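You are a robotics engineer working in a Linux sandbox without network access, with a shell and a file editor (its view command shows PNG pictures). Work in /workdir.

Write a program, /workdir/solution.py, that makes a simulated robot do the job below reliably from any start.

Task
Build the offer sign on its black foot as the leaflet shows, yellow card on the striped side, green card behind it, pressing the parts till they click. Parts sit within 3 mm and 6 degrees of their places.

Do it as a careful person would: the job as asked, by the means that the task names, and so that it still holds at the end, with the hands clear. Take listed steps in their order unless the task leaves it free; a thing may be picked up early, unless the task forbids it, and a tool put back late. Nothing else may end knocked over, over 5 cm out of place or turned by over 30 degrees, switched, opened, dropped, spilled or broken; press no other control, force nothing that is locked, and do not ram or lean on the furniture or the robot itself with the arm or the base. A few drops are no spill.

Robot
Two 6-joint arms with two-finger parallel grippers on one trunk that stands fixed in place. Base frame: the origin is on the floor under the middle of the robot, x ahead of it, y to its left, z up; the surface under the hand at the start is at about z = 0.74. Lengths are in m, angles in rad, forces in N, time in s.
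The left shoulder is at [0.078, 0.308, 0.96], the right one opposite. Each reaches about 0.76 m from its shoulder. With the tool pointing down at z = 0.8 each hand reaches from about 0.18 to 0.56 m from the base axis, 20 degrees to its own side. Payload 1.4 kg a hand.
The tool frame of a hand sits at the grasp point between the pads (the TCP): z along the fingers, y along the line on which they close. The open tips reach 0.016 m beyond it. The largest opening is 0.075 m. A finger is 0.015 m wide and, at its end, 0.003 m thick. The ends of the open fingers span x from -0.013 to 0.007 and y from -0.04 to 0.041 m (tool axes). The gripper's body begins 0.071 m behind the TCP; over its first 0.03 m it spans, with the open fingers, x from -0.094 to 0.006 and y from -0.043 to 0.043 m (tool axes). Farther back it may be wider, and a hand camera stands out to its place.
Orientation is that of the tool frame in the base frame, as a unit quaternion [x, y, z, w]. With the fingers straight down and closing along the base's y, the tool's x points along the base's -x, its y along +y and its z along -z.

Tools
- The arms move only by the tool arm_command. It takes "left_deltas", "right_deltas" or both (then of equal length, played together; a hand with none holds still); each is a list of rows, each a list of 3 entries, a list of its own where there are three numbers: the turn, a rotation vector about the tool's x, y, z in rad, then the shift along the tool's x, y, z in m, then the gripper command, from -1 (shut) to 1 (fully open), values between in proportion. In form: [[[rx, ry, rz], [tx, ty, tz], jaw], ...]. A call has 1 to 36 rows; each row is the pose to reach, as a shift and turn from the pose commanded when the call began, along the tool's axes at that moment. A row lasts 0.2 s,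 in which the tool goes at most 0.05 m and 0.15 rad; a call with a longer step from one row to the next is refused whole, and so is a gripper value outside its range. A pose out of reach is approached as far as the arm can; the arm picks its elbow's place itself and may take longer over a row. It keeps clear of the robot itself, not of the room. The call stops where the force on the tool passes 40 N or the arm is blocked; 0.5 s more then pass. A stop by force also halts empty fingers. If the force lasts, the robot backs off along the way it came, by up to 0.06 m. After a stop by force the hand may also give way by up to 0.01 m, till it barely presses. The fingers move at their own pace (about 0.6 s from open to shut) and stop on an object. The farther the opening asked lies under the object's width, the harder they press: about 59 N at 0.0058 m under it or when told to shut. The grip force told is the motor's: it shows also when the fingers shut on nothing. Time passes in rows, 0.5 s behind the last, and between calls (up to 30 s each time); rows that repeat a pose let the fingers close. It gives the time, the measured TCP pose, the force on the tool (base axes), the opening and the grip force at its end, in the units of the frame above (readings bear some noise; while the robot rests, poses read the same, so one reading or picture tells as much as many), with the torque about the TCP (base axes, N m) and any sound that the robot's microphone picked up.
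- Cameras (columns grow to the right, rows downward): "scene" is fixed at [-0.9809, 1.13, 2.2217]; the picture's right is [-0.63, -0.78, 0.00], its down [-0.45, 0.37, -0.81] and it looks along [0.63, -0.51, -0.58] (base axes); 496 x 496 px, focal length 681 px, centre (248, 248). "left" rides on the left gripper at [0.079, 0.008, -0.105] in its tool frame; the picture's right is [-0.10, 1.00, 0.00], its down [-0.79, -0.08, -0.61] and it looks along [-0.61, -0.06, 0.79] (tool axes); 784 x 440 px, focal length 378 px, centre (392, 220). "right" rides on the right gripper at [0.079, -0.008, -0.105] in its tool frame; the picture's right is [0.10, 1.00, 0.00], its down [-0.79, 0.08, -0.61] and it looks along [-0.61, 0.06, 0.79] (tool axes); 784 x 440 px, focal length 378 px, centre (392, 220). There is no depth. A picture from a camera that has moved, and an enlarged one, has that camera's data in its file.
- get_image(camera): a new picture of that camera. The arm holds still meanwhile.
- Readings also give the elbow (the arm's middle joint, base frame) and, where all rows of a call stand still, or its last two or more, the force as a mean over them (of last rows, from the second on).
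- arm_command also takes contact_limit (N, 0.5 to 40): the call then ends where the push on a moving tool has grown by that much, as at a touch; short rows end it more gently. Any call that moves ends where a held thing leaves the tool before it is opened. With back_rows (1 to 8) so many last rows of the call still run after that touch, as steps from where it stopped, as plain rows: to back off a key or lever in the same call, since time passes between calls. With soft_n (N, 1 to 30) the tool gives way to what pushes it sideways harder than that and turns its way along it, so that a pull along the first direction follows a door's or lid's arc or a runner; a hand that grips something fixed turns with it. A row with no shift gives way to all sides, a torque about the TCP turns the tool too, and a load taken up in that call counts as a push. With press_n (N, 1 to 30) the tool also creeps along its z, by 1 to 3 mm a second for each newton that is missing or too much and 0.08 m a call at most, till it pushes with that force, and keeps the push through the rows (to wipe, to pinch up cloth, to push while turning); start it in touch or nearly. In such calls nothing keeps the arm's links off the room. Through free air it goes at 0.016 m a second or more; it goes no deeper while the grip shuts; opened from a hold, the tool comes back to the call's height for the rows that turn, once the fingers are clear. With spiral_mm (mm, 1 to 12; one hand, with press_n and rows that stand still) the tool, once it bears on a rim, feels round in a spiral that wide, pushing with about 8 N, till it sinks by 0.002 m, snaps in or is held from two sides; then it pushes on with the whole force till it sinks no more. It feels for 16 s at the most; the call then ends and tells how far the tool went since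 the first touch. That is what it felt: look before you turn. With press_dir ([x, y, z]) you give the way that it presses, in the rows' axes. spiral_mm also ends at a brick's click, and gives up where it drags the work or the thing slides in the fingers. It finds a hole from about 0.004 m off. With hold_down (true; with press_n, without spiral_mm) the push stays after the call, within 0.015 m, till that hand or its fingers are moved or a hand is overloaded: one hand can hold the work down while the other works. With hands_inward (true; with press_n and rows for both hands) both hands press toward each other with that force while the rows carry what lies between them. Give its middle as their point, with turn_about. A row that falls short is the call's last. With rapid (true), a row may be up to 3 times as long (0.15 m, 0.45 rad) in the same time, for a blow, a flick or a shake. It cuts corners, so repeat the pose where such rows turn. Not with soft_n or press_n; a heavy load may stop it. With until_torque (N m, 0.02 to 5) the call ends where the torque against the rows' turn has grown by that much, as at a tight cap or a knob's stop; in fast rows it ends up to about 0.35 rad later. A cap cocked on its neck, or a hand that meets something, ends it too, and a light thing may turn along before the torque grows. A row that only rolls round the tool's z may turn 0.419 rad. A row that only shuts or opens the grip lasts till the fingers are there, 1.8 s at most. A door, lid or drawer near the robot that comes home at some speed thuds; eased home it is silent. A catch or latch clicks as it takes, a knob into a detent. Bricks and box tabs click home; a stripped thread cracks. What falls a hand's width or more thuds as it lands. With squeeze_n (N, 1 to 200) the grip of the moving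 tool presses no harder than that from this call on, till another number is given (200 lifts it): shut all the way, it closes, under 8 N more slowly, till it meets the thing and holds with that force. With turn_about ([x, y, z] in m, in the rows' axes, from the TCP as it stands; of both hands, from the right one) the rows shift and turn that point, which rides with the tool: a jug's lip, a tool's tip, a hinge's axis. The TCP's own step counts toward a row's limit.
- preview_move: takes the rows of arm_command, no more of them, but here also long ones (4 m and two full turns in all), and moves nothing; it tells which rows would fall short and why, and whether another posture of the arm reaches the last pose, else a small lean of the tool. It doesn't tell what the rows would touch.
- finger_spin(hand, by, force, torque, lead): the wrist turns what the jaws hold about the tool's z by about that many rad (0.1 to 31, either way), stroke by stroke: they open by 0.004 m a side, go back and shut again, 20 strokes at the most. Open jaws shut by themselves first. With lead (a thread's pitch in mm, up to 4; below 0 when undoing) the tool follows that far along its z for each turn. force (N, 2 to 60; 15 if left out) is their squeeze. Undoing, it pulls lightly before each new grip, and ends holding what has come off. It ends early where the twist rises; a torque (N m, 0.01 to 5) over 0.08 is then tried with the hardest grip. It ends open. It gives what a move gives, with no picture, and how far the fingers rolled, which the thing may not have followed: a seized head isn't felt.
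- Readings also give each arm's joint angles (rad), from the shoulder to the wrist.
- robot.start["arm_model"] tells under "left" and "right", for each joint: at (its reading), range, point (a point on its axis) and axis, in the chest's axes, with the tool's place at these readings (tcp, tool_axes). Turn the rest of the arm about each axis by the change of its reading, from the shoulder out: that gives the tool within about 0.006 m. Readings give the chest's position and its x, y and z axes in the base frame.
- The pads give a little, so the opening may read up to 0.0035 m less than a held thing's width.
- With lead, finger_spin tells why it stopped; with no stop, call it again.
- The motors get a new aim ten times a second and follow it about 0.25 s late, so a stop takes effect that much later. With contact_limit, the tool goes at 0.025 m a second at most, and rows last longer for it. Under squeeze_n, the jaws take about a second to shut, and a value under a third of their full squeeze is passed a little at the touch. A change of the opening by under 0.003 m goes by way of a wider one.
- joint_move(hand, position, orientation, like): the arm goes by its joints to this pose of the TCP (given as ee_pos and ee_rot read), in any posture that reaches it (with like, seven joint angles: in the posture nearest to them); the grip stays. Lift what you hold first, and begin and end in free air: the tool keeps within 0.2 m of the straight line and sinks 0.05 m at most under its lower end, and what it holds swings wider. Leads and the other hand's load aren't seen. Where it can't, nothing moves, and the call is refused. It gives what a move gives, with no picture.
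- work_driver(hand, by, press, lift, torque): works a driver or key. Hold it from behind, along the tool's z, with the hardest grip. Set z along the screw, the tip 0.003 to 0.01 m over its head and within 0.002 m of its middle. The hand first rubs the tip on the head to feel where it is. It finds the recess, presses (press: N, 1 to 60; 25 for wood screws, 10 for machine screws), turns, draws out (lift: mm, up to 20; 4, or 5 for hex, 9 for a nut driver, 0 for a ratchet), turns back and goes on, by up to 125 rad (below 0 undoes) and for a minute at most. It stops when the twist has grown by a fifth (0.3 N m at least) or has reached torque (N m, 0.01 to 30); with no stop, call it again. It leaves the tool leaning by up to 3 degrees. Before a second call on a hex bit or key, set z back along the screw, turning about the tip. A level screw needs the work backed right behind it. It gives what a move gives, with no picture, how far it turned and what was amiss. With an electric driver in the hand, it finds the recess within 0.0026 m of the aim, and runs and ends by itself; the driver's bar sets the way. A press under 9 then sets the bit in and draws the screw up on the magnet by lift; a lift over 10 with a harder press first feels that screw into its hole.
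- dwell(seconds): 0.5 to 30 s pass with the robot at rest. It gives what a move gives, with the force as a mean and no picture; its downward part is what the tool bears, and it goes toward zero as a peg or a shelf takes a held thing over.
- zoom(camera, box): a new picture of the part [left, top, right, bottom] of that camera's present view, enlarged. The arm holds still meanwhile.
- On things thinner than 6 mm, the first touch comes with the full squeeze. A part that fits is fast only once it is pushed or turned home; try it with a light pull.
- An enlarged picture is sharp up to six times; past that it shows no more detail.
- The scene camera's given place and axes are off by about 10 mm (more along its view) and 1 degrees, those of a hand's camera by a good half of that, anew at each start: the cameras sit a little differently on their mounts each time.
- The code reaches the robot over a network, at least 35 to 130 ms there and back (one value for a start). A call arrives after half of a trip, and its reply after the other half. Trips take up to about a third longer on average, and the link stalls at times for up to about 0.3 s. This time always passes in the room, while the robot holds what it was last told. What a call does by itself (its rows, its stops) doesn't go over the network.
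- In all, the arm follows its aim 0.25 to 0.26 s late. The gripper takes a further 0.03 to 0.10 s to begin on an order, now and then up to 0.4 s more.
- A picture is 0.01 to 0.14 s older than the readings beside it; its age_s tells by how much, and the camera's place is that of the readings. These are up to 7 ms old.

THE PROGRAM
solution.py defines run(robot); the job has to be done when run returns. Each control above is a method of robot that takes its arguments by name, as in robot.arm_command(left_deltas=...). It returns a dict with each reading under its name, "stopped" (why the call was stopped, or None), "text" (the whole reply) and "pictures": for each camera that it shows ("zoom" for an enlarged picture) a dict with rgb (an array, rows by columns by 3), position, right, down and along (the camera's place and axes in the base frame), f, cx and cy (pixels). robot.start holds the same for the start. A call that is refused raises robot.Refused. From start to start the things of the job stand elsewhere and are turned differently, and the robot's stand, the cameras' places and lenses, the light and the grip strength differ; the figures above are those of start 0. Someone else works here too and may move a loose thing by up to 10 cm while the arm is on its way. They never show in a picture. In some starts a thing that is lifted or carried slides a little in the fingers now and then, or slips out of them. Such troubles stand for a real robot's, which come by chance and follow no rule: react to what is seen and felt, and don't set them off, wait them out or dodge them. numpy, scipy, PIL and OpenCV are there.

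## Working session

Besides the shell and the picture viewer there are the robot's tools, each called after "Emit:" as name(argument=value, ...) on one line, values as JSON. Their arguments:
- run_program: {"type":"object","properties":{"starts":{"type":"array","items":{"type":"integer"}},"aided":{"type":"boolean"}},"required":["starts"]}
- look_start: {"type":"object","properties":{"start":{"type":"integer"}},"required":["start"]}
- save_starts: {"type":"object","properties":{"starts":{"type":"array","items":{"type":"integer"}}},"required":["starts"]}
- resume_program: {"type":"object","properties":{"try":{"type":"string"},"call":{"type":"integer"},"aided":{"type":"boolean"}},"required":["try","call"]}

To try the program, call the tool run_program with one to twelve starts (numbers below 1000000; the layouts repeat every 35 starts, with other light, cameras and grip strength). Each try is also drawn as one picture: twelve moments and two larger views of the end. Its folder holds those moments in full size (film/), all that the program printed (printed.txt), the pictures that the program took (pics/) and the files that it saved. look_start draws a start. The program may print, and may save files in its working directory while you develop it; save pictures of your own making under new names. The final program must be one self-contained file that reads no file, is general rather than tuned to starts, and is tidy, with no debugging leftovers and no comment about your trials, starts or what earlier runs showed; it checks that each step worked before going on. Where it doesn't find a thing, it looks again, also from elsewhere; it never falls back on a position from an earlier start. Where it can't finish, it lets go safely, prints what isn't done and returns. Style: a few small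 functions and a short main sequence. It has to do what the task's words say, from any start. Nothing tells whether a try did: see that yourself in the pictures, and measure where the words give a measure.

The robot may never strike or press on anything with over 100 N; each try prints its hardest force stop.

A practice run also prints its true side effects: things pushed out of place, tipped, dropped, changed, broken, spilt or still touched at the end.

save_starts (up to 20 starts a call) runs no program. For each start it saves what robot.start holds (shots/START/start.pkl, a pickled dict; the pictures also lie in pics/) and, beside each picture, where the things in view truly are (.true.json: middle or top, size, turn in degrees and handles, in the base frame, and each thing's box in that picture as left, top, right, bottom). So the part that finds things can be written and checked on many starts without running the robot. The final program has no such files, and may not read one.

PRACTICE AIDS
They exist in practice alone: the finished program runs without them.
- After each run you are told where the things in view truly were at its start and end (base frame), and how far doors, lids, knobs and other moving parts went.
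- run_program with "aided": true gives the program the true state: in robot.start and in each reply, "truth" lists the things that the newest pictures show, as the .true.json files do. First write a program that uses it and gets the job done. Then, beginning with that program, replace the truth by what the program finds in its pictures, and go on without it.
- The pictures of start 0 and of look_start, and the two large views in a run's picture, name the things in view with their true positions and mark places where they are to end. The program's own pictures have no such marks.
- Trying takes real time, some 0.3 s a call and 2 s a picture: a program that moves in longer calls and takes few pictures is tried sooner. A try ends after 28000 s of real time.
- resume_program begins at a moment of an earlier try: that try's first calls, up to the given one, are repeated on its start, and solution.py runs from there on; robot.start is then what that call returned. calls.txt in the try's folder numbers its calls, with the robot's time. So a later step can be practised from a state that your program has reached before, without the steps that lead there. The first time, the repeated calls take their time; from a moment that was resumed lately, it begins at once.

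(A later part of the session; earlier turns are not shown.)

```bash
cd /workdir && wc -l src/*.py && cat src/i_job.py
```

```text
   162 src/a_geom.py
   125 src/b_shape.py
   111 src/c_parts.py
   190 src/d_see.py
   128 src/e_world.py
   191 src/f_rig.py
   224 src/g_find.py
   318 src/h_plan.py
   451 src/i_job.py
  1900 total
# ---------------------------------------------------------------- looking

IN_HAND = spread(1.5, 0.3, 1.5, 0.5, 2, 0.5)
SLIDE = spread(6, 0.5, 6, 1, 10, 1)
PUSHED = spread(15, 15, 0.3, 0.1, 0.1, 10)
SEATED = spread(0.5, 0.5, 1, 0.8, 0.8, 1.5)
ASKEW = spread(1.5, 1.5, 5, 3, 3, 4)
ATTEMPTS = 7


def corners(world, names, margin=0.008):
    points = np.vstack([apply(world.where(name), SHAPES[name].corners) for name in names])
    return np.vstack([points + margin * UP, points - margin * UP])


def look(rig, sides, names, framed=None):
    """Measures these things, each after what it rests on, in one picture from each of these hands."""
    world, seen = rig.world, {}
    pictures = [rig.shoot(side, corners(world, framed or names)) for side in sides]
    for name in [thing for name in names for thing in world.stack(name)]:
        if name not in seen:
            base = world.base[name]
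            seen[name] = rig.measure(pictures, name, SLIDE if base in SIDES else PUSHED if base is None else ASKEW)
    return seen


def survey(rig):
    world = rig.world
    for name, (place, doubt) in ON_BLOCK.items():
        world.put(name, 'block', pose(place), doubt)
    find(rig, list(BEACONS))
    look(rig, SIDES, list(ON_BLOCK), list(ON_BLOCK) + ['block'])
    rig.room.append((LEAFLET, pose((corners(world, world.scene())[:, 0].max() + 0.02, 0, 0))))


# ---------------------------------------------------------------- taking and moving

def empty_first(rig):
    return sorted(SIDES, key=lambda side: bool(rig.held(side)))


def go_home(rig):
    for side in empty_first(rig):
        rig.travel(side, HOME[side])


def withdrawn(rig, side, tool, distance):
    """The tool pose drawn back by this distance, as far as the arm reaches: upward, or along the fingers if it came that way."""
    way = -tool[:3, 2] if rig.axial[side] else UP
    while distance > 0.01 and room(rig.world.joints_for(side, pose(distance * way) @ tool)) < 0.02:
        distance -= 0.005
    return pose(distance * way) @ tool


def withdraw(rig, side, distance, pace):
    rig.glide(side, withdrawn(rig, side, rig.world.where(side), distance), pace)


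def approach(rig, grasp, stop):
    """Brings the open hand to the part, looking at it on the way, till it is this far short of the grip."""
    world, side, name = rig.world, grasp.side, grasp.name
    planned = world.where(name)
    rig.grip(side, min(OPEN, grasp.width + JAW_ROOM))
    rig.travel(side, world.joints_for(side, withdrawn(rig, side, planned @ grasp.grip, WAY_IN)))
    for distance in (0.022, stop, stop):
        seen = any(any(look(rig, [eye], [name], world.stack(name)[-2:]).values()) for eye in (side, OTHER[side]))
        moved, turned = gap(planned, world.where(name))
        if not seen or moved > 0.015 or turned > 12 * DEG:
            raise Trouble(f'the {name} is not where it was')
        tool = withdrawn(rig, side, world.where(name) @ grasp.grip, distance)
        if gap(world.where(side), tool)[0] > 4 * MM:
            rig.glide(side, tool, 0.008)
        rig.settle(side, tool, 0.8 * MM if distance == stop else 2 * MM)


def close_on(rig, grasp):
    """Takes hold of a part; for one that lies flat the fingertips go right down onto the table."""
    world, side, name = rig.world, grasp.side, grasp.name
    if grasp.cost == np.inf:
        raise Trouble(f'no way to take hold of the {name}')
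    log('STEP', name, round(grasp.cost, 1), grasp.side, grasp.grip[:3, 3], round(np.arctan2(-grasp.grip[2, 0], -grasp.grip[2, 2]) / DEG))  #D
    rig.tried.append(grasp)
    rig.axial[side], flat = grasp.axial, apply(world.where(name), SHAPES[name].corners)[:, 2].max() < TABLE + 0.008
    if not world.carrier(name):
        rig.travel(OTHER[side], HOME[OTHER[side]])
    approach(rig, grasp, 0.004 * flat)
    if flat:
        rig.glide(side, drawn_back(world.where(name) @ grasp.grip, -0.006), 0.002)
    rig.grip(side, 0.0)
    log('gripped', name, world.width[side])  #D
    if not -0.004 < world.width[side] - grasp.width < min(0.002, 0.3 * grasp.width):
        raise Trouble(f'the fingers missed the {name}')
    world.put(name, side, inv(grasp.turn @ grasp.grip), IN_HAND * (1 + grasp.axial))
    rig.holding = grasp._replace(grip=grasp.turn @ grasp.grip)


def take(rig, grasp, lift):
    close_on(rig, grasp)
    withdraw(rig, grasp.side, lift, 0.008)
    look(rig, SIDES, [grasp.name])


def let_go(rig, side):
    rig.drive(side, [rig.world.joints[side]], hold=1)
    rig.grip(side, min(OPEN, rig.world.width[side] + 0.016))
    withdraw(rig, side, 0.045, 0.01)


def hand_over(rig, name):
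    """Passes the part to the other hand in mid-air."""
    world, giver = rig.world, rig.world.carrier(name)
    cost, place, grasp = plan_meeting(rig, rig.holding._replace(grip=inv(world.local[name])), seat_of(world, name))
    if cost == np.inf:
        raise Trouble(f'no way to hand the {name} over')
    log('NOTE meeting', round(cost, 1), place[:3, 3])  #D
    rig.travel(grasp.side, HOME[grasp.side])
    rig.travel(giver, world.joints_for(giver, place @ inv(world.local[name])), 0.03)
    look(rig, [giver], [name])
    close_on(rig, grasp)
    rig.axial[giver] = True
    let_go(rig, giver)
    look(rig, SIDES, [name])
    rig.travel(giver, HOME[giver])


def drag(rig, name, side, stroke):
    """Drags a part that cannot be gripped where it lies, pressing lightly on it with the shut fingertips, and shakes them free."""
    world, planned = rig.world, rig.world.where(name)
    go_home(rig)
    rig.grip(side, 0.0)
    rig.travel(side, world.joints_for(side, raised(stroke[0], 0.03)))
    look(rig, [side], [name])
    shift = world.where(name)[:3, 3] - planned[:3, 3]
    if norm(shift) < 0.015:
        stroke = pose(shift) @ stroke
        rig.glide(side, raised(stroke[0], 0.006), 0.005)
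        rig.settle(side, raised(stroke[0], 0.006), 2 * MM)
        rig.drive(side, [rig.pushing(side, rig.joints_for(side, tool), -5) for tool in stroke], 0.005)
        rig.glide(side, raised(stroke[-1], 0.002), 0.004)
        for width in (0.005, 0.0) * 2:
            rig.grip(side, width)
        rig.glide(side, raised(stroke[-1], 0.04), 0.01)
    rig.travel(side, HOME[side])
    rig.grip(side, OPEN)
    find(rig, [name])


def put_down(rig, name, goal):
    """Sets the held part on the table."""
    world, side = rig.world, rig.world.carrier(name)
    rig.travel(side, world.joints_for(side, raised(goal, 0.02) @ inv(world.local[name])), 0.02)
    look(rig, [side], [name])
    tool = goal @ inv(world.local[name])
    rig.glide(side, raised(tool, 0.004), 0.008)
    rig.settle(side, raised(tool, 0.004), 1.5 * MM)
    rig.glide(side, raised(tool, -0.004), 0.002)
    world.put(name, None, goal, 3 * ON_TABLE)
    let_go(rig, side)
    if not look(rig, [side], [name])[name]:
        raise Trouble(f'the {name} does not stand where it was put')


def set_aside(rig, name):
    """Lays the held part on the nearest free bit of table, upright if its grip allows."""
    world, side, grip = rig.world, rig.world.carrier(name), inv(rig.world.local[name])
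    tool = grip if grip[2, 2] < -0.3 else DOWN
    lowest = min(apply(tool @ inv(grip), SHAPES[name].corners)[:, 2].min(), tool[2, 3] - 0.018)
    spots, costs = free_spots(rig, world.scene(), name)
    tools = spots @ raised(tool, 0.002 - lowest)
    costs = costs + strain(world, side, tools) + 10 * norm(tools[:, :2, 3] - world.where(side)[:2, 3])
    tool = next((tool for tool in tools[np.argsort(costs)] if crowding_cost(rig, side, tool, OPEN, placed(world.scene(name))) < 2), None)
    if tool is None:
        raise Trouble(f'no room to lay the {name} down')
    rig.axial[side] = False
    rig.travel(side, world.joints_for(side, raised(tool, 0.02)), 0.02)
    rig.glide(side, tool, 0.004)
    rig.lose(name)
    let_go(rig, side)


# ---------------------------------------------------------------- setting a part

def seat_of(world, name, height=0.0):
    return world.where(PARTS[name].mate) @ raised(PARTS[name].seat, height)


def offset(world, name):
    """The part's twist away from its seat."""
    return to_twist(inv(seat_of(world, name)) @ world.where(name))


def over_seat(world, name, height):
    """The tool pose that holds the part at this height over its seat."""
    return seat_of(world, name, height) @ inv(world.local[name])


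def watch(rig, name):
    """Both cameras measure the part and its mate."""
    mate = PARTS[name].mate
    seen = look(rig, SIDES, [mate, name])
    log('  off', name, (offset(rig.world, name) / spread(1, 1, 1, 1, 1, 1)).round(2),  #D
        (np.sqrt(np.diag(rig.world.between(PARTS[name].mate, name)[1])) / spread(1, 1, 1, 1, 1, 1)).round(2))  #D
    for thing in (mate, name):
        if not seen[thing]:
            raise Trouble(f'the {thing} is not seen where it should be')


def post_watcher(rig, name, across):
    """Posts the free hand's camera where it sees the part and its mate, across that hand's present line of sight."""
    world, side = rig.world, OTHER[rig.world.carrier(name)]
    points = np.vstack([apply(world.where(thing), SHAPES[thing].dots[::3]) for thing in (name, PARTS[name].mate)])
    points = points[abs(points[:, 2] - world.where(name)[2, 3] + 0.007) < 0.04]
    rig.grip(side, OPEN)
    rig.travel(side, plan_watch(rig, side, points, world.where(across + ' camera')[:3, 3] - points.mean(0)))
    world.loosen(name, 0.5 * IN_HAND)
    watch(rig, name)


def bring(rig, name):
    """Holds the part over its place."""
    world, part, side = rig.world, PARTS[name], rig.world.carrier(name)
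    rig.axial[side] = False
    rig.travel(side, world.joints_for(side, over_seat(world, name, part.clear + 0.014)), 0.03)
    post_watcher(rig, name, side)
    rig.glide(side, over_seat(world, name, part.clear + 0.008), 0.005)
    rig.settle(name, seat_of(world, name, part.clear + 0.008), 1.5 * MM)


def sink(rig, name, heights, trim, pace):
    """Aims the held part at these heights over its seat, with a trim for the joints; gives the height that it gets to."""
    world, side = rig.world, rig.world.carrier(name)
    rig.drive(side, [rig.joints_for(side, over_seat(world, name, height)) + trim for height in heights], pace, hold=1)
    log('  sink' if len(heights) == 1 else '    swoop', round(heights[-1] / MM, 1), (offset(world, name) / spread(1, 1, 1, 1, 1, 1)).round(2), np.round(LAST[side + '_contact_force'], 1), (trim / DEG).round(2))  #D
    return offset(world, name)[2]


def line_up(rig, name, trim, aside):
    """Lowers the part to just over the opening, trimming the command until both cameras see it arrive there.

    It always comes from above, so that the joints' friction is the same as on its way in.
    """
    world, part, side = rig.world, PARTS[name], rig.world.carrier(name)
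    hover = part.entry + 0.0025

    def miss():
        off = offset(world, name) - np.r_[aside, hover, 0, 0, 0]
        return max(norm(off[:2]) + part.span * abs(off[5]), 0.3 * abs(off[2]), 0.04 * norm(off[3:5]))
    for k in range(14):
        sink(rig, name, (hover + 0.008, hover), trim, 0.002)
        if miss() < part.play * (1.2 + k / 8) or k % 5 == 4:
            watch(rig, name)
            if miss() < part.play * (1 + k / 8):
                break
        goal = seat_of(world, name, hover) @ pose((*aside, 0)) @ inv(world.local[name])
        trim = trim + 0.6 * (world.joints_for(side, goal) - world.joints[side])
    return trim


def enter(rig, name):
    """Lowers the part lightly into the opening; where it lands on the rim, it looks from elsewhere and tries again, more and more widely."""
    part, trim = PARTS[name], np.zeros(6)
    for k in range(12):
        trim = line_up(rig, name, trim, 0.1 * MM * k * np.array([np.cos(2.4 * k), np.sin(2.4 * k)]))
        if sink(rig, name, [part.entry - 0.006], trim, 0.7 * MM) < part.entry - 0.0028:
            return trim
        rig.world.loosen(name, 0.15 * IN_HAND)
        if k % 3 == 1:
            sink(rig, name, [part.entry + 0.01], trim, 0.003)
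            post_watcher(rig, name, OTHER[rig.world.carrier(name)])
    raise Trouble(f'the {name} would not go in')


def slide_down(rig, name, trim):
    part = PARTS[name]
    for height in np.linspace(part.entry - 0.007, part.short, int((part.entry - part.short) / 0.009) + 1)[1:]:
        if sink(rig, name, [height], trim, 0.003) > height + 0.011:
            raise Trouble(f'the {name} jams')


def press_home(rig, name, catches):
    """Pushes the held part down, harder and harder till so many catches are shut, or lightly if it has none; then lets go."""
    world, side, part = rig.world, rig.world.carrier(name), PARTS[name]
    q = rig.joints_for(side, over_seat(world, name, part.short))
    for force in (5, 9, 14, 20) if part.snaps else () if part.short else (4,):
        if part.snaps and rig.catches >= catches:
            break
        rig.drive(side, [rig.pushing(side, q, -force, world.where(name)[:3, 3])], 0.003, hold=2)
        log('  press', force, (offset(world, name) / spread(1, 1, 1, 1, 1, 1)).round(2), LAST[side + '_mean force'], rig.catches)  #D
    rig.drive(side, [world.joints[side]], 0.006)
    world.put(name, part.mate, part.seat, SEATED)
    let_go(rig, side)
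    watch(rig, name)
    log('SET', name, rig.catches)  #D


def is_seated(world, name, high=0.002):
    off = offset(world, name)
    return not world.carrier(name) and norm(off[:2]) < 0.0025 and abs(off[2]) < high and norm(off[3:]) < 5 * DEG


# ---------------------------------------------------------------- the job

def best_grasp(rig, name):
    seat = seat_of(rig.world, name)
    grasp = plan_grasp(rig, rig.world.scene(), name, seat)
    return grasp if grasp.cost < 30 else min(grasp, plan_pinch(rig, name, seat), key=lambda grasp: grasp.cost)


def make_handy(rig, name):
    """Sets a part that lies awkwardly down elsewhere, or drags it there; true if it did."""
    upright = abs(rig.world.where(name)[2, 2]) > 0.8
    if upright and name in BEACONS and (move := plan_shift(rig, name, seat_of(rig.world, name))):
        take(rig, move, 0.03)
        put_down(rig, name, move.goal)
    elif (name in SQUAT or not upright) and (plan := plan_drag(rig, name)):
        drag(rig, name, *plan)
    else:
        return False
    return True


def can_set(rig, name):
    """Whether the part, as it now sits in the fingers, can be brought over its seat and into it."""
    world, part = rig.world, PARTS[name]
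    reach = [room(world.joints_for(rig.holding.side, over_seat(world, name, height))) for height in (part.short, part.clear + 0.014)]
    return rig.holding.goal is not None and min(reach) > 0


def fetch(rig, name):
    """Gets the part into a grip in which it can be set, by way of the table or the other hand if it lies awkwardly."""
    world, part = rig.world, PARTS[name]
    if not world.carrier(name):
        grasp = best_grasp(rig, name)
        if grasp.cost > 22 and make_handy(rig, name):
            grasp = best_grasp(rig, name)
        take(rig, grasp, max(0.03, part.clear + 0.015 - offset(world, name)[2]) if world.base[name] == part.mate else 0.03)
    for _ in range(4):
        if can_set(rig, name):
            return
        hand_over(rig, name)
    raise Trouble(f'no grip in which to set the {name}')


def back_off(rig):
    """Draws both hands away from things, as far as they can go; a hand that still holds a part keeps it."""
    world = rig.world
    for side in empty_first(rig):
        if rig.held(side) and world.width[side] < 0.15 * rig.holding.width:
            rig.lose(rig.held(side))
        name = rig.held(side)
        if not name and not rig.jaw[side]:
            rig.grip(side, min(OPEN, world.width[side] + 0.016))
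        with contextlib.suppress(Trouble):
            if name in STEPS and 'foot' in world.base and norm(offset(world, name)[:2]) < 0.01:
                withdraw(rig, side, max(0.02, PARTS[name].clear + 0.02 - offset(world, name)[2]), 0.006)
            elif clearance(world.arm(side), placed(world.scene(name))) < 0.02:
                withdraw(rig, side, 0.045, 0.006)


def recover(rig, name):
    """Backs off and finds the foot and the part anew; a part that is not seen in the hand is given up and looked for."""
    world = rig.world
    back_off(rig)
    if world.carrier(name):
        world.loosen(name, SLIDE)
        if not look(rig, SIDES, [name])[name]:
            go_home(rig)
            set_aside(rig, name)
    roots = dict.fromkeys(world.stack(thing)[0] for thing in ('foot', name))
    find(rig, [root for root in roots if not world.carrier(root)])
    if not world.carrier(name) and not look(rig, SIDES, [name])[name]:
        find(rig, [name])
    go_home(rig)


def persist(rig, step, name):
    """Does a step; after a mishap it recovers and tries again."""
    for attempt in range(ATTEMPTS):
        try:
            if attempt:
                recover(rig, name)
            return step(rig, name)
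        except (Trouble, rig.robot.Refused) as trouble:
            log('TROUBLE', name, trouble)  #D
            if attempt == ATTEMPTS - 1:
                raise


def draw_near(rig, name):
    """Drags a part out while neither hand could grip it where it stands, even with the earlier parts gone."""
    for _ in range(3):
        picks = grip_costs(rig, rig.world.scene('foot', *STEPS[:STEPS.index(name)]), name)
        if min(costs.min() for costs in picks.values()) < np.inf or not (plan := plan_drag(rig, name)):
            return
        drag(rig, name, *plan)


def place_foot(rig, name):
    """Moves the foot to where both arms can work on it, unless it stands well."""
    if not rig.world.carrier(name) and (move := plan_foot(rig)):
        take(rig, move, 0.02)
    if rig.world.carrier(name):
        put_down(rig, name, rig.holding.goal)


def add_part(rig, name):
    """Sets a part; then it, and any below it, is pressed again while it stands proud or a catch is open."""
    world, catches = rig.world, sum(PARTS[step].snaps for step in STEPS[:STEPS.index(name) + 1])
    if not is_seated(world, name, high=0.006):
        fetch(rig, name)
        bring(rig, name)
        slide_down(rig, name, enter(rig, name))
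        press_home(rig, name, catches)
    for thing in [name] + world.stack(PARTS[name].mate)[:0:-1]:
        if not is_seated(world, thing, high=0.006):
            raise Trouble(f'the {thing} is not in its place')
        if not is_seated(world, thing) or PARTS[thing].snaps and rig.catches < catches:
            close_on(rig, plan_regrasp(rig, thing))
            press_home(rig, thing, catches)
    if not is_seated(world, name) or rig.catches < catches:
        raise Trouble(f'the {name} is not home')
    if world.base[name] is None:
        world.put(name, PARTS[name].mate, PARTS[name].seat, SEATED)


def stand_down(rig):
    """Lays down what is still held and takes both hands out of the way."""
    for side in empty_first(rig):
        try:
            back_off(rig)
            if rig.held(side):
                set_aside(rig, rig.held(side))
            rig.travel(side, HOME[side])
        except (Trouble, rig.robot.Refused) as trouble:
            print(f'The {side} hand stays where it is: {trouble}.')


def run(robot):
    rig, to_do = Rig(robot), list(STEPS)
    try:
        survey(rig)
        for name in SQUAT:
            persist(rig, draw_near, name)
        persist(rig, place_foot, 'foot')
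        while to_do:
            persist(rig, add_part, to_do[0])
            del to_do[0]
        print('The sign is built.')
    except (Trouble, robot.Refused) as trouble:
        print(f'Not set: {", ".join(to_do)} ({trouble}).')
    stand_down(rig)
```

```bash
cd /workdir && cat src/h_plan.py
```

```text
# ---------------------------------------------------------------- planning

JAW_ROOM = 0.022
ARM_ROOM = 0.015
WAY_IN = 0.055
# goal, turn: where the part can be set in this grip, if anywhere, and in which symmetric turn; axial: the hand comes along its fingers.
Grasp = collections.namedtuple('Grasp', 'cost name side grip width turn goal axial', defaults=(None, None, None, np.eye(4), None, False))


def find_path(world, fixtures, side, goal):
    """Joint angles to pass on the way to the goal. Near its ends the path may come as close to things as they do."""
    start, scene = world.joints[side], world.scene()
    load = {name: inv(world.where(side)) @ scene.pop(name) for name in list(scene) if world.carrier(name) == side}
    things, robot = placed(scene) + fixtures, world.arm(OTHER[side])

    def probe(q):
        bodies = world.arm(side, q)
        tool = bodies[2][1]
        bodies += placed({name: tool @ T for name, T in load.items()})
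        return min(clearance(bodies, things), clearance(bodies, robot, 0.04) - ARM_ROOM), tool
    ends = [probe(start), probe(goal)]
    if ends[1][0] < -0.012:
        raise Trouble(f'there is no room for the {side} arm')

    def shortfall(path, limit):
        worst = 0.0
        for a, b in zip([start] + path, path):
            for q in np.linspace(a, b, int(abs(b - a) @ (30, 30, 20, 16, 14, 7)) + 3)[1:]:
                free, tool = probe(q)
                worst = max(worst, min([0.02] + [least - 0.002 + 0.2 * gap(tool, end)[0] for least, end in ends]) - free)
                if worst > limit or room(q) < -0.1:
                    return np.inf
        return worst

    def lifted(height):
        return [world.joints_for(side, raised(T, max(0.0, height - T[2, 3]))).clip(JOINT_LOW + 0.05, JOINT_HIGH - 0.05) for _, T in ends]
    random, best = np.random.default_rng(0), (0.007, None)
    heights = np.arange(min(T[2, 3] for _, T in ends) + 0.03, 1.16, 0.03)
    paths = [[]] + [lifted(z) for z in heights] + [[a, HOME[side], b] for a, b in map(lifted, heights[::2])]
    for _ in range(150):
        a, b = lifted(random.uniform(0.8, 1.15))
        paths.append([a, ((a + b) / 2 + random.normal(0, 0.3, 6)).clip(JOINT_LOW + 0.1, JOINT_HIGH - 0.1), b])
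    for k, path in enumerate(paths):
        detour = 2 * MM * (1 - np.exp(-k / 40))
        if detour >= best[0]:
            break
        best = min(best, (detour + shortfall(path + [goal], best[0] - detour), path + [goal]), key=lambda item: item[0])
    log('  path', side, k, best[1] and len(best[1]), round(max(0, best[0] / MM - 0.6), 1))  #D
    if best[1] is None:
        raise Trouble(f'no free way for the {side} arm')
    return best[1]


def strain(world, side, tools):
    """How awkward these tool poses are for the arm's joints; infinite out of reach."""
    q = world.joints_for(side, tools)
    cost = 2 * np.exp(-room(q).clip(0) / 0.15) + (q[..., 4] / (55 * DEG)) ** 2 + 8 * np.exp(-((q[..., 2] - FOREARM_SKEW) / 0.3) ** 2)
    return np.where(room(q) > 0.04, cost, np.inf)


def posture_cost(world, side, tools, lift):
    """The strain at these tool poses and over them; a tool that leans a little forward is best."""
    lean = np.arctan2(-tools[..., 2, 0], -tools[..., 2, 2])
    return ((lean - 25 * DEG) / (35 * DEG)) ** 2 + 40 * tools[..., 2, 1] ** 2 + strain(world, side, tools) + strain(world, side, raised(tools, lift))


def crowding_cost(rig, side, tool, width, bodies):
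    """How near the arm comes to things with its tool there; infinite if it touches."""
    world = rig.world
    arm = world.arm(side, world.joints_for(side, tool), width)
    fingers, rest = clearance(arm[:2], bodies), clearance(arm[2:], bodies + rig.room) - 0.002
    if min(fingers, rest, clearance(arm[:2], rig.room) + 0.5 * MM) < 0.8 * MM:
        return np.inf
    guarded = [world.arm(side, world.joints_for(side, raised(tool, z)), OPEN, as_read=True) for z in (0, 0.04) if tool[0, 3] < 0.33]
    trunk = min([clearance(arm[:3], rig.room[1:2]) for arm in guarded], default=0.03) - 0.005
    return 4 * np.exp(-fingers / 0.003) + 4 * np.exp(-rest / 0.006) + 4 * np.exp(-trunk / 0.005) if trunk > 0 else np.inf


def pick_costs(rig, scene, name, side, grips, costs):
    """The costs of these grips where the part lies now, with more for crowded ones and for those that were tried before."""
    for grasp in rig.tried:
        if (grasp.name, grasp.side) == (name, side):
            costs = costs + 1.5 * (np.sum(grips.poses[:, :3, :3] * grasp.grip[:3, :3], (1, 2)) > 2.96)
    for k in np.flatnonzero(costs < 30):
        costs[k] += crowding_cost(rig, side, scene[name] @ grips.poses[k], min(OPEN, grips.widths[k] + JAW_ROOM), placed(scene))
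    return np.where(costs < 30, costs, np.inf)


def grip_costs(rig, scene, name):
    """For each hand, the cost of taking the part from above in each grip that can set it."""
    grips = PARTS[name].grips
    return {side: pick_costs(rig, scene, name, side, grips, grips.costs + posture_cost(rig.world, side, scene[name] @ grips.poses, 0.03)) for side in SIDES}


def place_costs(rig, name, side, goals):
    """The cost of each symmetric turn and grip at these goals, by reach alone. A stretched arm is too unsteady for a tight fit."""
    part = PARTS[name]
    tools = (goals[..., None, :, :] @ part.turns)[..., None, :, :] @ part.grips.poses
    stretch = (1.1 - rig.world.joints_for(side, raised(tools, part.entry))[..., 2]).clip(0)
    return posture_cost(rig.world, side, tools, max(0.03, part.clear + 0.015)) + 8 * stretch * (MM / part.play) ** 3


def plan_grasp(rig, scene, name, goal, picks=None):
    """The cheapest way to take a part from where it stands to a goal; its cost is infinite if there is none."""
    part, bodies, best = PARTS[name], placed(scene | {name: goal}), Grasp(np.inf, name)
    for side, costs in (picks or grip_costs(rig, scene, name)).items():
        costs = costs + place_costs(rig, name, side, goal)
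        for turn, k in zip(*np.unravel_index(np.argsort(costs, None), costs.shape)):
            if costs[turn, k] >= best.cost:
                break
            grip, width = part.grips.poses[k], part.grips.widths[k]
            cost = costs[turn, k] + crowding_cost(rig, side, raised(goal, part.short) @ part.turns[turn] @ grip, width + 0.012, bodies)
            if cost < best.cost:
                best = Grasp(cost, name, side, grip, width, part.turns[turn], goal)
    return best


def plan_regrasp(rig, name):
    """The cheapest way to hold a part where it sits."""
    grips, picks = PARTS[name].grips, grip_costs(rig, rig.world.scene(), name)
    side = min(SIDES, key=lambda side: picks[side].min())
    k = np.argmin(picks[side])
    return Grasp(picks[side][k], name, side, grips.poses[k], grips.widths[k])


def seat_on(foot, name):
    part = PARTS[name]
    return foot if name == 'foot' else seat_on(foot, part.mate) @ part.seat


def free_spots(rig, scene, name):
    """Upright poses on the bare table with room round the part, and how crowded each is."""
    shape, others = SHAPES[name], placed({other: T for other, T in scene.items() if other != name})
    x, y = np.mgrid[0.15:0.7:0.005, -0.45:0.45:0.005]
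    cells = np.stack([x, y, np.full_like(x, TABLE)], -1)
    points = cells.reshape(-1, 3)
    bare = cv2.medianBlur(open_table(rig, points).reshape(x.shape).astype(np.uint8), 5)
    free = cv2.distanceTransform(np.pad(bare, 1), cv2.DIST_L2, 3)[1:-1, 1:-1] * 0.005 + 0.01
    for other, T in others:
        hull = cv2.convexHull(np.round((apply(T, other.corners)[:, 1::-1] - cells[0, 0, 1::-1]) / 0.005).astype(np.int32))
        free = np.minimum(free, cv2.distanceTransform(cv2.fillConvexPoly(np.ones_like(bare), hull, 0), cv2.DIST_L2, 3) * 0.005)
    spots = np.array([yawed(yaw * DEG, cell) for cell in cells[20:80:3, 30:150:3].reshape(-1, 3) for yaw in range(0, 360, 15)])
    (x0, y0, _), (x1, y1, _) = shape.corners.min(0), shape.corners.max(0)
    cover = np.array([(a, b, 0, 1) for a in np.linspace(x0, x1, 7) for b in np.linspace(y0, y1, 5)])
    at = np.round(((spots @ cover.T)[:, :2] - cells[0, 0, :2, None]) / 0.005).astype(int)
    least = free[at[:, 0].clip(0, x.shape[0] - 1), at[:, 1].clip(0, x.shape[1] - 1)].min(1)
    return spots[least > 0.022], 8 * np.exp(-least[least > 0.022] / 0.02)


def in_the_way(scene, name, goal):
    """Whether something stands in the straight, low way of the part to the goal."""
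    start, others = raised(scene[name], 0.02), placed({other: T for other, T in scene.items() if other != name})
    step = to_twist(inv(scene[name]) @ goal)
    return clearance([(SHAPES[name], start @ from_twist(step * share)) for share in np.linspace(0.1, 0.9, 9)], others) < 0.015


def plan_foot(rig):
    """A move of the foot to where all parts are easiest to set, or None if it may as well stay."""
    scene = rig.world.scene()
    picks = {name: grip_costs(rig, scene, name) for name in PARTS}
    spots, costs = free_spots(rig, scene, 'foot')
    costs += 8 * norm(spots[:, :2, 3] - scene['foot'][:2, 3]) + 15 * norm(spots[:, :2, 3] - (0.4, 0))
    shortlist = np.argsort(costs)[:1200]
    spots, costs = spots[shortlist], costs[shortlist]
    rough = costs.copy()
    for name in PARTS:
        by_hand = [(picks[name][side] + place_costs(rig, name, side, seat_on(spots, name))).min((1, 2)) for side in SIDES]
        rough += np.minimum(np.min(by_hand, 0), 200 if name == 'foot' else 25)

    def building_cost(foot):
        now, total = scene | {'foot': foot}, 0.0
        for name in STEPS:
            total += min(plan_grasp(rig, now, name, seat_on(foot, name)).cost, 25 if name in BEACONS else 60)
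            now[name] = seat_on(foot, name)
            if name == 'frame':
                total += min(plan_grasp(rig, now, name, now[name]).cost, 60)
        return total
    best = (building_cost(scene['foot']) + 15 * norm(scene['foot'][:2, 3] - (0.4, 0)) - 3, None)
    log('  foot stays', round(best[0], 1))  #D
    for _ in range(min(6, len(spots))):
        k = np.argmin(rough)
        move = plan_grasp(rig, scene, 'foot', spots[k], picks['foot'])
        total = costs[k] + move.cost + building_cost(spots[k]) + 12 * in_the_way(scene, 'foot', spots[k])
        log('  foot to', spots[k][:2, 3].round(3), round(np.arctan2(spots[k][1, 0], spots[k][0, 0]) / DEG), round(rough[k], 1), round(total, 1))  #D
        best = min(best, (total, move), key=lambda item: item[0])
        rough[(norm(spots[:, :3, 3] - spots[k, :3, 3]) < 0.04) & (spots[:, :3, 0] @ spots[k, :3, 0] > 0.9)] = np.inf
    return best[1]


def plan_shift(rig, name, seat):
    """A move of the part to a spot on the table from which it can be taken and set in one grip, or None."""
    scene, grips = rig.world.scene(), PARTS[name].grips
    picks, (spots, costs) = grip_costs(rig, scene, name), free_spots(rig, scene, name)
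    shortlist = np.argsort(costs + 15 * norm(spots[:, :2, 3] - (0.4, 0)))[:1200]
    spots, costs, best = spots[shortlist], costs[shortlist], (40, None)
    there = [(picks[side] + place_costs(rig, name, side, spots)).min((1, 2)) for side in SIDES]
    onward = [(grips.costs + posture_cost(rig.world, side, spots[:, None] @ grips.poses, 0.03) + place_costs(rig, name, side, seat).min(0)).min(1) for side in SIDES]
    for k in np.argsort(costs + np.min(there, 0) + np.min(onward, 0))[:36:3]:
        move = plan_grasp(rig, scene, name, spots[k], picks)
        if costs[k] + move.cost < best[0]:
            best = min(best, (costs[k] + move.cost + 2 * plan_grasp(rig, scene | {name: spots[k]}, name, seat).cost, move), key=lambda item: item[0])
    log('NOTE shift', round(best[0], 1), best[1] and best[1].goal[:2, 3].round(3))  #D
    return best[1]


def plan_meeting(rig, giver, seat):
    """Where the part in the giver's grasp is best handed over, and the other hand's grasp: one that can set it, if there is any."""
    world, name, part, side = rig.world, giver.name, PARTS[giver.name], OTHER[giver.side]
    random, scene = np.random.default_rng(len(rig.tried)), placed(world.scene(name))
    places = np.tile(np.eye(4), (12000, 1, 1))
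    places[:, :3, :3] = Rotation.from_quat(random.normal(size=(len(places), 4))).as_matrix()
    places[:, :3, 3] = random.uniform((0.3, -0.2, 0.88), (0.52, 0.2, 1.15), (len(places), 3))
    places = places @ inv(giver.grip)
    giving = sum(strain(world, giver.side, drawn_back(places @ giver.grip, way)) for way in (0, WAY_IN))
    places, giving = places[giving < 6], giving[giving < 6]
    setting = part.grips.costs + place_costs(rig, name, side, seat)
    options = [Grasp(setting[turn, k], name, side, part.grips.poses[k], part.grips.widths[k], part.turns[turn], seat, True)
               for k, turn in enumerate(setting.argmin(0)) if setting[turn, k] < 25]
    options += [Grasp(30 + cost, name, side, grip, width, axial=True) for grip, width, cost in zip(*vars(part.pinches).values())][::3]
    best = (np.inf, None, None)
    for taker in sorted(options, key=lambda grasp: grasp.cost):
        if taker.cost + 2 > best[0]:
            break
        costs = taker.cost + giving + sum(strain(world, side, drawn_back(places @ taker.grip, way)) for way in (0, WAY_IN))
        if taker.goal is not None:
            costs += crowding_cost(rig, side, raised(seat, part.short) @ taker.turn @ taker.grip, taker.width + 0.012, scene + placed({name: seat}))
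        for k in np.argsort(costs)[:6]:
            if costs[k] < best[0]:
                best = min(best, (costs[k] + meeting_cost(rig, places[k], (giver, taker), scene), places[k], taker), key=lambda item: item[0])
    return best


def meeting_cost(rig, place, grasps, scene):
    """How near two arms that hold a part at this place come to each other and to things, also as either draws back."""
    world, cost, part = rig.world, 0.0, placed({grasps[0].name: place})
    for ways in ((0, 0), (0, WAY_IN), (WAY_IN, 0)):
        stances = [(grasp.side, world.joints_for(grasp.side, drawn_back(place @ grasp.grip, way)), min(OPEN, grasp.width + JAW_ROOM)) for grasp, way in zip(grasps, ways)]
        first, second = (world.arm(*stance) for stance in stances)
        read = [world.arm(*stance, as_read=True) for stance in stances]
        least = min(clearance(first, second), clearance(*read), clearance(first + second + part, scene + rig.room) - 0.01,
                    clearance(read[0][:4] + read[1][:4], rig.room[1:2]) - 0.005, clearance(second[2:], part), 10 * clearance(second[:2], part))
        if least < 0.006:
            return np.inf
        cost += 6 * np.exp(-least / 0.008)
    return cost


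def plan_pinch(rig, name, seat):
    """A way to pick the part up however it lies, such that the other hand can take it over."""
    world, scene, found = rig.world, rig.world.scene(), []
    grips = PARTS[name].pinches + PARTS[name].grips
    rises = (scene[name] @ grips.poses)[:, 2]
    lowest = rises[:, 3] + 0.016 * rises[:, 2] - 0.005 * abs(rises[:, 0]) - np.minimum(OPEN, grips.widths + JAW_ROOM) / 2 * abs(rises[:, 1])
    short = (TABLE + 1.8 * MM - lowest).clip(0) / np.maximum(-rises[:, 2], 0.3)
    grips.poses[:, :3, 3] -= short[:, None] * grips.poses[:, :3, 2]
    for side in SIDES:
        costs = grips.costs + np.where(short < 0.014, 400 * short, np.inf) + sum(strain(world, side, drawn_back(scene[name] @ grips.poses, way)) for way in (0, 0.03))
        costs = pick_costs(rig, scene, name, side, grips, costs)
        for k in np.argsort(costs)[:6]:
            if costs[k] < np.inf:
                grasp = Grasp(costs[k], name, side, grips.poses[k], grips.widths[k], axial=True)
                found.append((costs[k] + plan_meeting(rig, grasp, seat)[0], grasp))
                log('  pinch', side, k // 72, k % 72, round(costs[k], 1), round(found[-1][0], 1))  #D
                if found[-1][0] < costs[k] + 20:
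                    break
    cost, grasp = min(found, key=lambda item: item[0], default=(np.inf, Grasp(np.inf, name)))
    return grasp._replace(cost=cost)


def plan_drag(rig, name):
    """A hand, and the stroke in which its shut fingertips drag the part clear of things and into easy reach; None if there is none."""
    world, shape, T = rig.world, SHAPES[name], rig.world.where(name)
    others, grounded = placed(world.scene(name)), raised(T, TABLE + 0.005 - apply(T, shape.corners)[:, 2].min())
    ways, tips, best = [], [], (np.inf, None)
    for aside in (-0.02, 0.02) if name == 'rail' else (0,):
        plumb = apply(T, shape.core + (aside, 0, 0)) + np.outer(np.linspace(0.05, 0, 100), UP)
        tips.append(plumb[np.argmax(shape.distance(apply(inv(T), plumb)) < 0)])
    for angle, length in itertools.product(np.arange(24) * 15 * DEG, (0.04, 0.07, 0.1)):
        way = apply(yawed(angle), (length, 0, 0))
        if open_table(rig, ((apply(T, shape.corners) + 1.2 * way) * (1, 1, 0) + TABLE * UP)).all():
            squeeze = clearance([(shape, pose(way * share + 3 * MM * UP) @ T) for share in (0.3, 0.6, 1)], others, 0.0)
            ways.append((8 * np.exp(-clearance([(shape, pose(way) @ grounded)], others) / 0.02) - 8000 * squeeze + 30 * norm((T[:3, 3] + way)[:2] - (0.36, 0)), way))
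    ways.sort(key=lambda item: item[0])
    for tip, (cost, way), side, yaw, tilt in itertools.product(tips, ways[:8], SIDES, range(-160, 180, 20), (0, 20, 35, 48)):
        stroke = np.array([drawn_back(pointing(tip + way * share, yaw * DEG, tilt * DEG), 0.016) for share in (0, 0.5, 1)])
        if (cost := cost + strain(world, side, stroke).sum()) < best[0]:
            best = min(best, (cost + sum(crowding_cost(rig, side, tool, 0.0, others) for tool in stroke), (side, stroke)), key=lambda item: item[0])
    log('NOTE drag', round(best[0], 1), best[1] and (best[1][0], best[1][1][::2, :3, 3].round(3).tolist(), best[1][1][0, :3, 2].round(2)))  #D
    return best[1]


def plan_watch(rig, side, points, across):
    """Joint angles from which that hand's camera sees these points well, across that direction."""
    world, target = rig.world, points.mean(0)
    mount, scene = world.local[side + ' camera'], placed(world.scene())
    others = world.arm(OTHER[side])
    views = []
    for yaw, dip, off, distance in itertools.product(range(-180, 180, 12), (18, 27, 36), (21, 42), (0.27, 0.32, 0.38, 0.45)):
        T = pointing((0, 0, 0), yaw * DEG, (90 - dip - off) * DEG)
        sight = apply(T, (-np.sin(off * DEG), 0, np.cos(off * DEG)))
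        T[:3, 3] = target - distance * sight - apply(T, mount[:3, 3])
        cost = 8 * distance + abs(dip - 24) / 20 + 4 * (unit(sight[:2]) @ unit(across[:2])) ** 2
        views.append((cost, T))
    costs, tools = (np.array(column) for column in zip(*views))
    q = world.joints_for(side, tools)
    costs += np.where(room(q) > 0.08, 0.4 * norm(q - HOME[side]) + 2 * (q[:, 2] < STRETCHED), np.inf)
    best = (np.inf, HOME[side])
    for k in np.argsort(costs):
        if costs[k] >= best[0]:
            break
        arm = world.arm(side, q[k], OPEN)
        if clearance(arm, others, 0.05) > 0.045 and clearance(arm, scene + rig.room) > 0.028:
            eye = apply(arm[2][1], mount[:3, 3])
            covered = hidden(points + 0.015 * unit(eye - points), eye, arm[:3] + others + scene, 1 * MM).mean()
            best = min(best, (costs[k] + 8 * covered, q[k]), key=lambda item: item[0])
    return best[1]
```

```bash
cd /workdir && cat src/f_rig.py
```

```text
# ---------------------------------------------------------------- arms and cameras

OPEN = 0.075
FOOT_WEIGHT = 8.5
GOOD_FIT = 0.52
STRETCHED = 0.75
HOME = {side: solve_arm(side, pointing((0.25, s * 0.44, 1.03), -s * 45 * DEG, 15 * DEG)) for side, s in zip(SIDES, (1, -1))}


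def tool_reading(reply, side):
    return pose(reply[side + '_ee_pos'], Rotation.from_quat(reply[side + '_ee_rot']).as_rotvec())


def merit(fits):
    return np.average([fit.score for fit in fits], weights=[fit.share + 0.01 for fit in fits])


class Rig:
    """The robot's arms and hand cameras, and what they have found out."""

    def __init__(self, robot):
        self.robot, self.world, self.catches = robot, World(), 0
        self.room = [(TABLE_TOP, np.eye(4)), (TRUNK, np.eye(4))]
        self.note(robot.start)
        self.aim, self.jaw = dict(self.world.joints), dict.fromkeys(SIDES, OPEN)
        self.axial = dict.fromkeys(SIDES, False)
        self.lens, self.views, self.tried, self.holding, self.last_seen = {}, [], [], None, {}
        for side in SIDES:
            data = robot.start['pictures'][side]
            self.lens[side] = Picture(side, data)
            self.world.put(side + ' camera', side, inv(tool_reading(robot.start, side)) @ camera_pose(data), spread(4, 4, 7, 0.6, 0.6, 0.6))
            self.world.put('fingers', side, np.eye(4), spread(0.2, 0.2, 0.2, 0.1, 0.1, 0.1))
            self.measure([self.lens[side]], 'fingers')
        self.world.forget('fingers')

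    def note(self, reply):
        for side in SIDES:
            self.world.read(side, solve_arm(side, tool_reading(reply, side)), reply[side + '_gripper_width'])
        return self.listen(reply)

    def listen(self, reply):
        """Counts the catches that are shut: one snaps as it takes and pops as it lets go."""
        text = reply['text']
        self.catches += text.count('snap') + text.count('click') - text.count('pop')
        return reply

    def drive(self, side, path, pace=0.04, hold=0):
        """Plays a path of commanded joint angles, at most pace a row. A stretched arm gets more time to come to rest."""
        rows = []
        for a, b in zip([self.aim[side]] + path, path):
            poses = [links(side, q)[-1] for q in np.linspace(a, b, 9)]
            length, angle = 8 * np.max([gap(*pair) for pair in zip(poses, poses[1:])], 0)
            rows += list(np.linspace(a, b, int(1.05 * max(length / pace, angle / 0.13)) + 2)[1:])
        rows += rows[-1:] * (hold + 5 * (rows[-1][2] < STRETCHED))
        for k in range(0, len(rows), 36):
            back, jaw = inv(links(side, self.aim[side])[-1]), float(2 * self.jaw[side] / OPEN - 1)
            twists = [to_twist(back @ links(side, q)[-1]).tolist() for q in rows[k:k + 36]]
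            self.world.stir(side, rows[k:k + 36])
            reply = self.note(self.robot.arm_command(**{side + '_deltas': [[x[3:], x[:3], jaw] for x in twists]}))
            self.aim[side] = rows[k:k + 36][-1]
            if reply['stopped'] or 'out of reach' in reply['text']:
                if 'left the tool' in reply['text'] and self.held(side):
                    self.lose(self.held(side))
                self.aim_anew(reply)
                raise Trouble(f'the {side} arm was stopped: {reply["stopped"] or "out of reach"}')

    def aim_anew(self, reply):
        """A stop changes both commanded poses by an unknown amount, so they are set again, to where the hands are."""
        for side in SIDES:
            self.aim[side] = self.bearing(side, self.world.joints[side])
            T = links(side, self.aim[side])[-1]
            with contextlib.suppress(self.robot.Refused):
                self.note(self.robot.joint_move(hand=side, position=T[:3, 3].tolist(), orientation=Rotation.from_matrix(T[:3, :3]).as_quat().tolist(),
                                                like=reply[side + '_joint angles']))

    def pushing(self, side, q, force, point=None):
        """The command under which the soft arm stays at q while its tool pushes upward with this force."""
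        frames = links(side, q)
        return q + joint_torques(frames, force * UP, frames[-1, :3, 3] if point is None else point) / STIFFNESS

    def bearing(self, side, q):
        """The command under which the arm stays at q with its load."""
        return self.pushing(side, q, FOOT_WEIGHT) if self.held(side) == 'foot' else q

    def joints_for(self, side, T):
        q = self.world.joints_for(side, T).clip(JOINT_LOW, JOINT_HIGH)
        if gap(self.world.true_links(side, q)[-1], T)[0] > 0.008:
            raise Trouble(f'the {side} arm cannot reach there')
        return self.bearing(side, q)

    def glide(self, side, goal, pace=0.015):
        """Moves the tool along a straight line."""
        start = self.world.where(side)
        step = to_twist(inv(start) @ goal)
        shares = np.linspace(0, 1, int(norm(step[:3]) / 0.03) + 2)[1:]
        self.drive(side, [self.joints_for(side, start @ from_twist(step * s)) for s in shares], pace, hold=1)

    def settle(self, name, goal, within):
        """Corrects the command until the hand, or the part in it, is at the goal in spite of the joints' friction."""
        world, side = self.world, self.world.carrier(name)
        for k in range(9):
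            now = world.where(name)
            q = world.joints_for(side, goal @ inv(now) @ world.where(side))
            miss = now[:3, 3] - goal[:3, 3]
            log('    settle', (miss / MM).round(2), round(gap(now, goal)[1] / DEG, 2))  #D
            if max(norm(miss * (1, 1, 0.35)), 0.06 * gap(now, goal)[1]) < within * (1 + k / 8):
                break
            if gap(links(side, self.aim[side])[3], links(side, self.bearing(side, world.joints[side]))[3])[0] > 0.012:
                raise Trouble(f'the {side} arm is up against something')
            self.drive(side, [(self.aim[side] + 0.7 * (q - world.joints[side])).clip(JOINT_LOW, JOINT_HIGH)], 0.01)

    def grip(self, side, width):
        if width != self.jaw[side]:
            self.jaw[side] = width
            self.drive(side, [self.aim[side]], hold=3)

    def held(self, side):
        return next((name for name in PARTS if self.world.base.get(name) == side), None)

    def lose(self, name):
        self.last_seen.update({thing: T for thing, T in self.world.scene().items() if name in self.world.stack(thing)})
        self.world.forget(name)

    def obstacles(self):
        """The room, and the sign and the block at their last known places while they are being looked for."""
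        lost = [root for root in ('foot', 'block') if root not in self.world.base]
        return self.room + placed({name: T for name, T in self.last_seen.items() if self.world.stack(name)[0] in lost})

    def travel(self, side, goal, pace=0.04):
        """Goes to these joint angles along a path that keeps clear of all that is known."""
        if abs(goal - self.world.joints[side]).max() > 0.02:
            path = find_path(self.world, self.obstacles(), side, goal)
            self.drive(side, [self.bearing(side, q) for q in path], pace, hold=3)

    def shoot(self, side, points=None):
        """A picture from that hand, enlarged round these points if there are any."""
        lens = self.lens[side]
        at = np.array([(0, 0), lens.size]) if points is None else lens.pixels(apply(inv(self.world.where(side + ' camera')), points)).clip(0, lens.size)
        half = lens.size / 2 * np.clip(((np.ptp(at, axis=0) + 14) / lens.size).max(), 1 / 6, 1)
        middle = ((at.min(0) + at.max(0)) / 2).clip(half, lens.size - half)
        if half[0] < 0.42 * lens.size[0]:
            data = self.listen(self.robot.zoom(camera=side, box=[round(v) for v in np.r_[middle - half, middle + half]]))['pictures']['zoom']
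        else:
            data = self.listen(self.robot.get_image(camera=side))['pictures'][side]
        return Picture(side, data)

    def screens(self, side, name):
        """What may hide the thing from that hand's camera, in the camera's frame and with a margin."""
        if name == 'fingers':
            return []
        world = self.world
        groups = ((placed(world.scene(name)), 0.0), (world.arm(side)[:3] + world.arm(OTHER[side]) + self.room[1:2], 1.2 * MM))
        back = inv(world.where(side + ' camera'))
        return [([(shape, back @ T) for shape, T in bodies], grow) for bodies, grow in groups]

    def fit(self, picture, name):
        T, doubt, _ = self.world.between(picture.side + ' camera', name)
        return locate(picture, SHAPES[name], T, doubt, self.screens(picture.side, name))

    def absorb(self, pictures, name):
        """Fits a thing to each picture in turn and learns from the fits that are good."""
        fits = []
        for picture in pictures:
            if fit := self.fit(picture, name):
                show(self, picture, name, fit)  #D
                fit.good = fit.quality > GOOD_FIT and fit.surprise < 35
                fits.append(fit)
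                if fit.good:
                    self.world.learn(picture.side + ' camera', name, fit)
        return fits

    def measure(self, pictures, name, slack=None):
        """True if the pictures show the thing, False if they do not, None if it would be out of their view.

        With slack it may have shifted by about that much.
        """
        state, before = vars(self.world), copy.deepcopy(vars(self.world))
        fits = self.absorb(pictures, name)
        if slack is not None and any(fit.share > 0.3 and (fit.quality < GOOD_FIT + 0.08 or fit.surprise > 22) for fit in fits):
            unshifted = dict(state)
            state.update(before)
            self.world.loosen(name, slack)
            wide = self.absorb([fit.outline.picture for fit in sorted(fits, key=lambda fit: -fit.share)], name)
            if any(fit.share > 0.3 and fit.quality > GOOD_FIT + 0.08 for fit in wide) and merit(wide) > merit(fits) + 0.06:
                log('  shifted', name)  #D
                fits = wide
            else:
                state.update(unshifted)
        return any(fit.good for fit in fits) if fits else None
```

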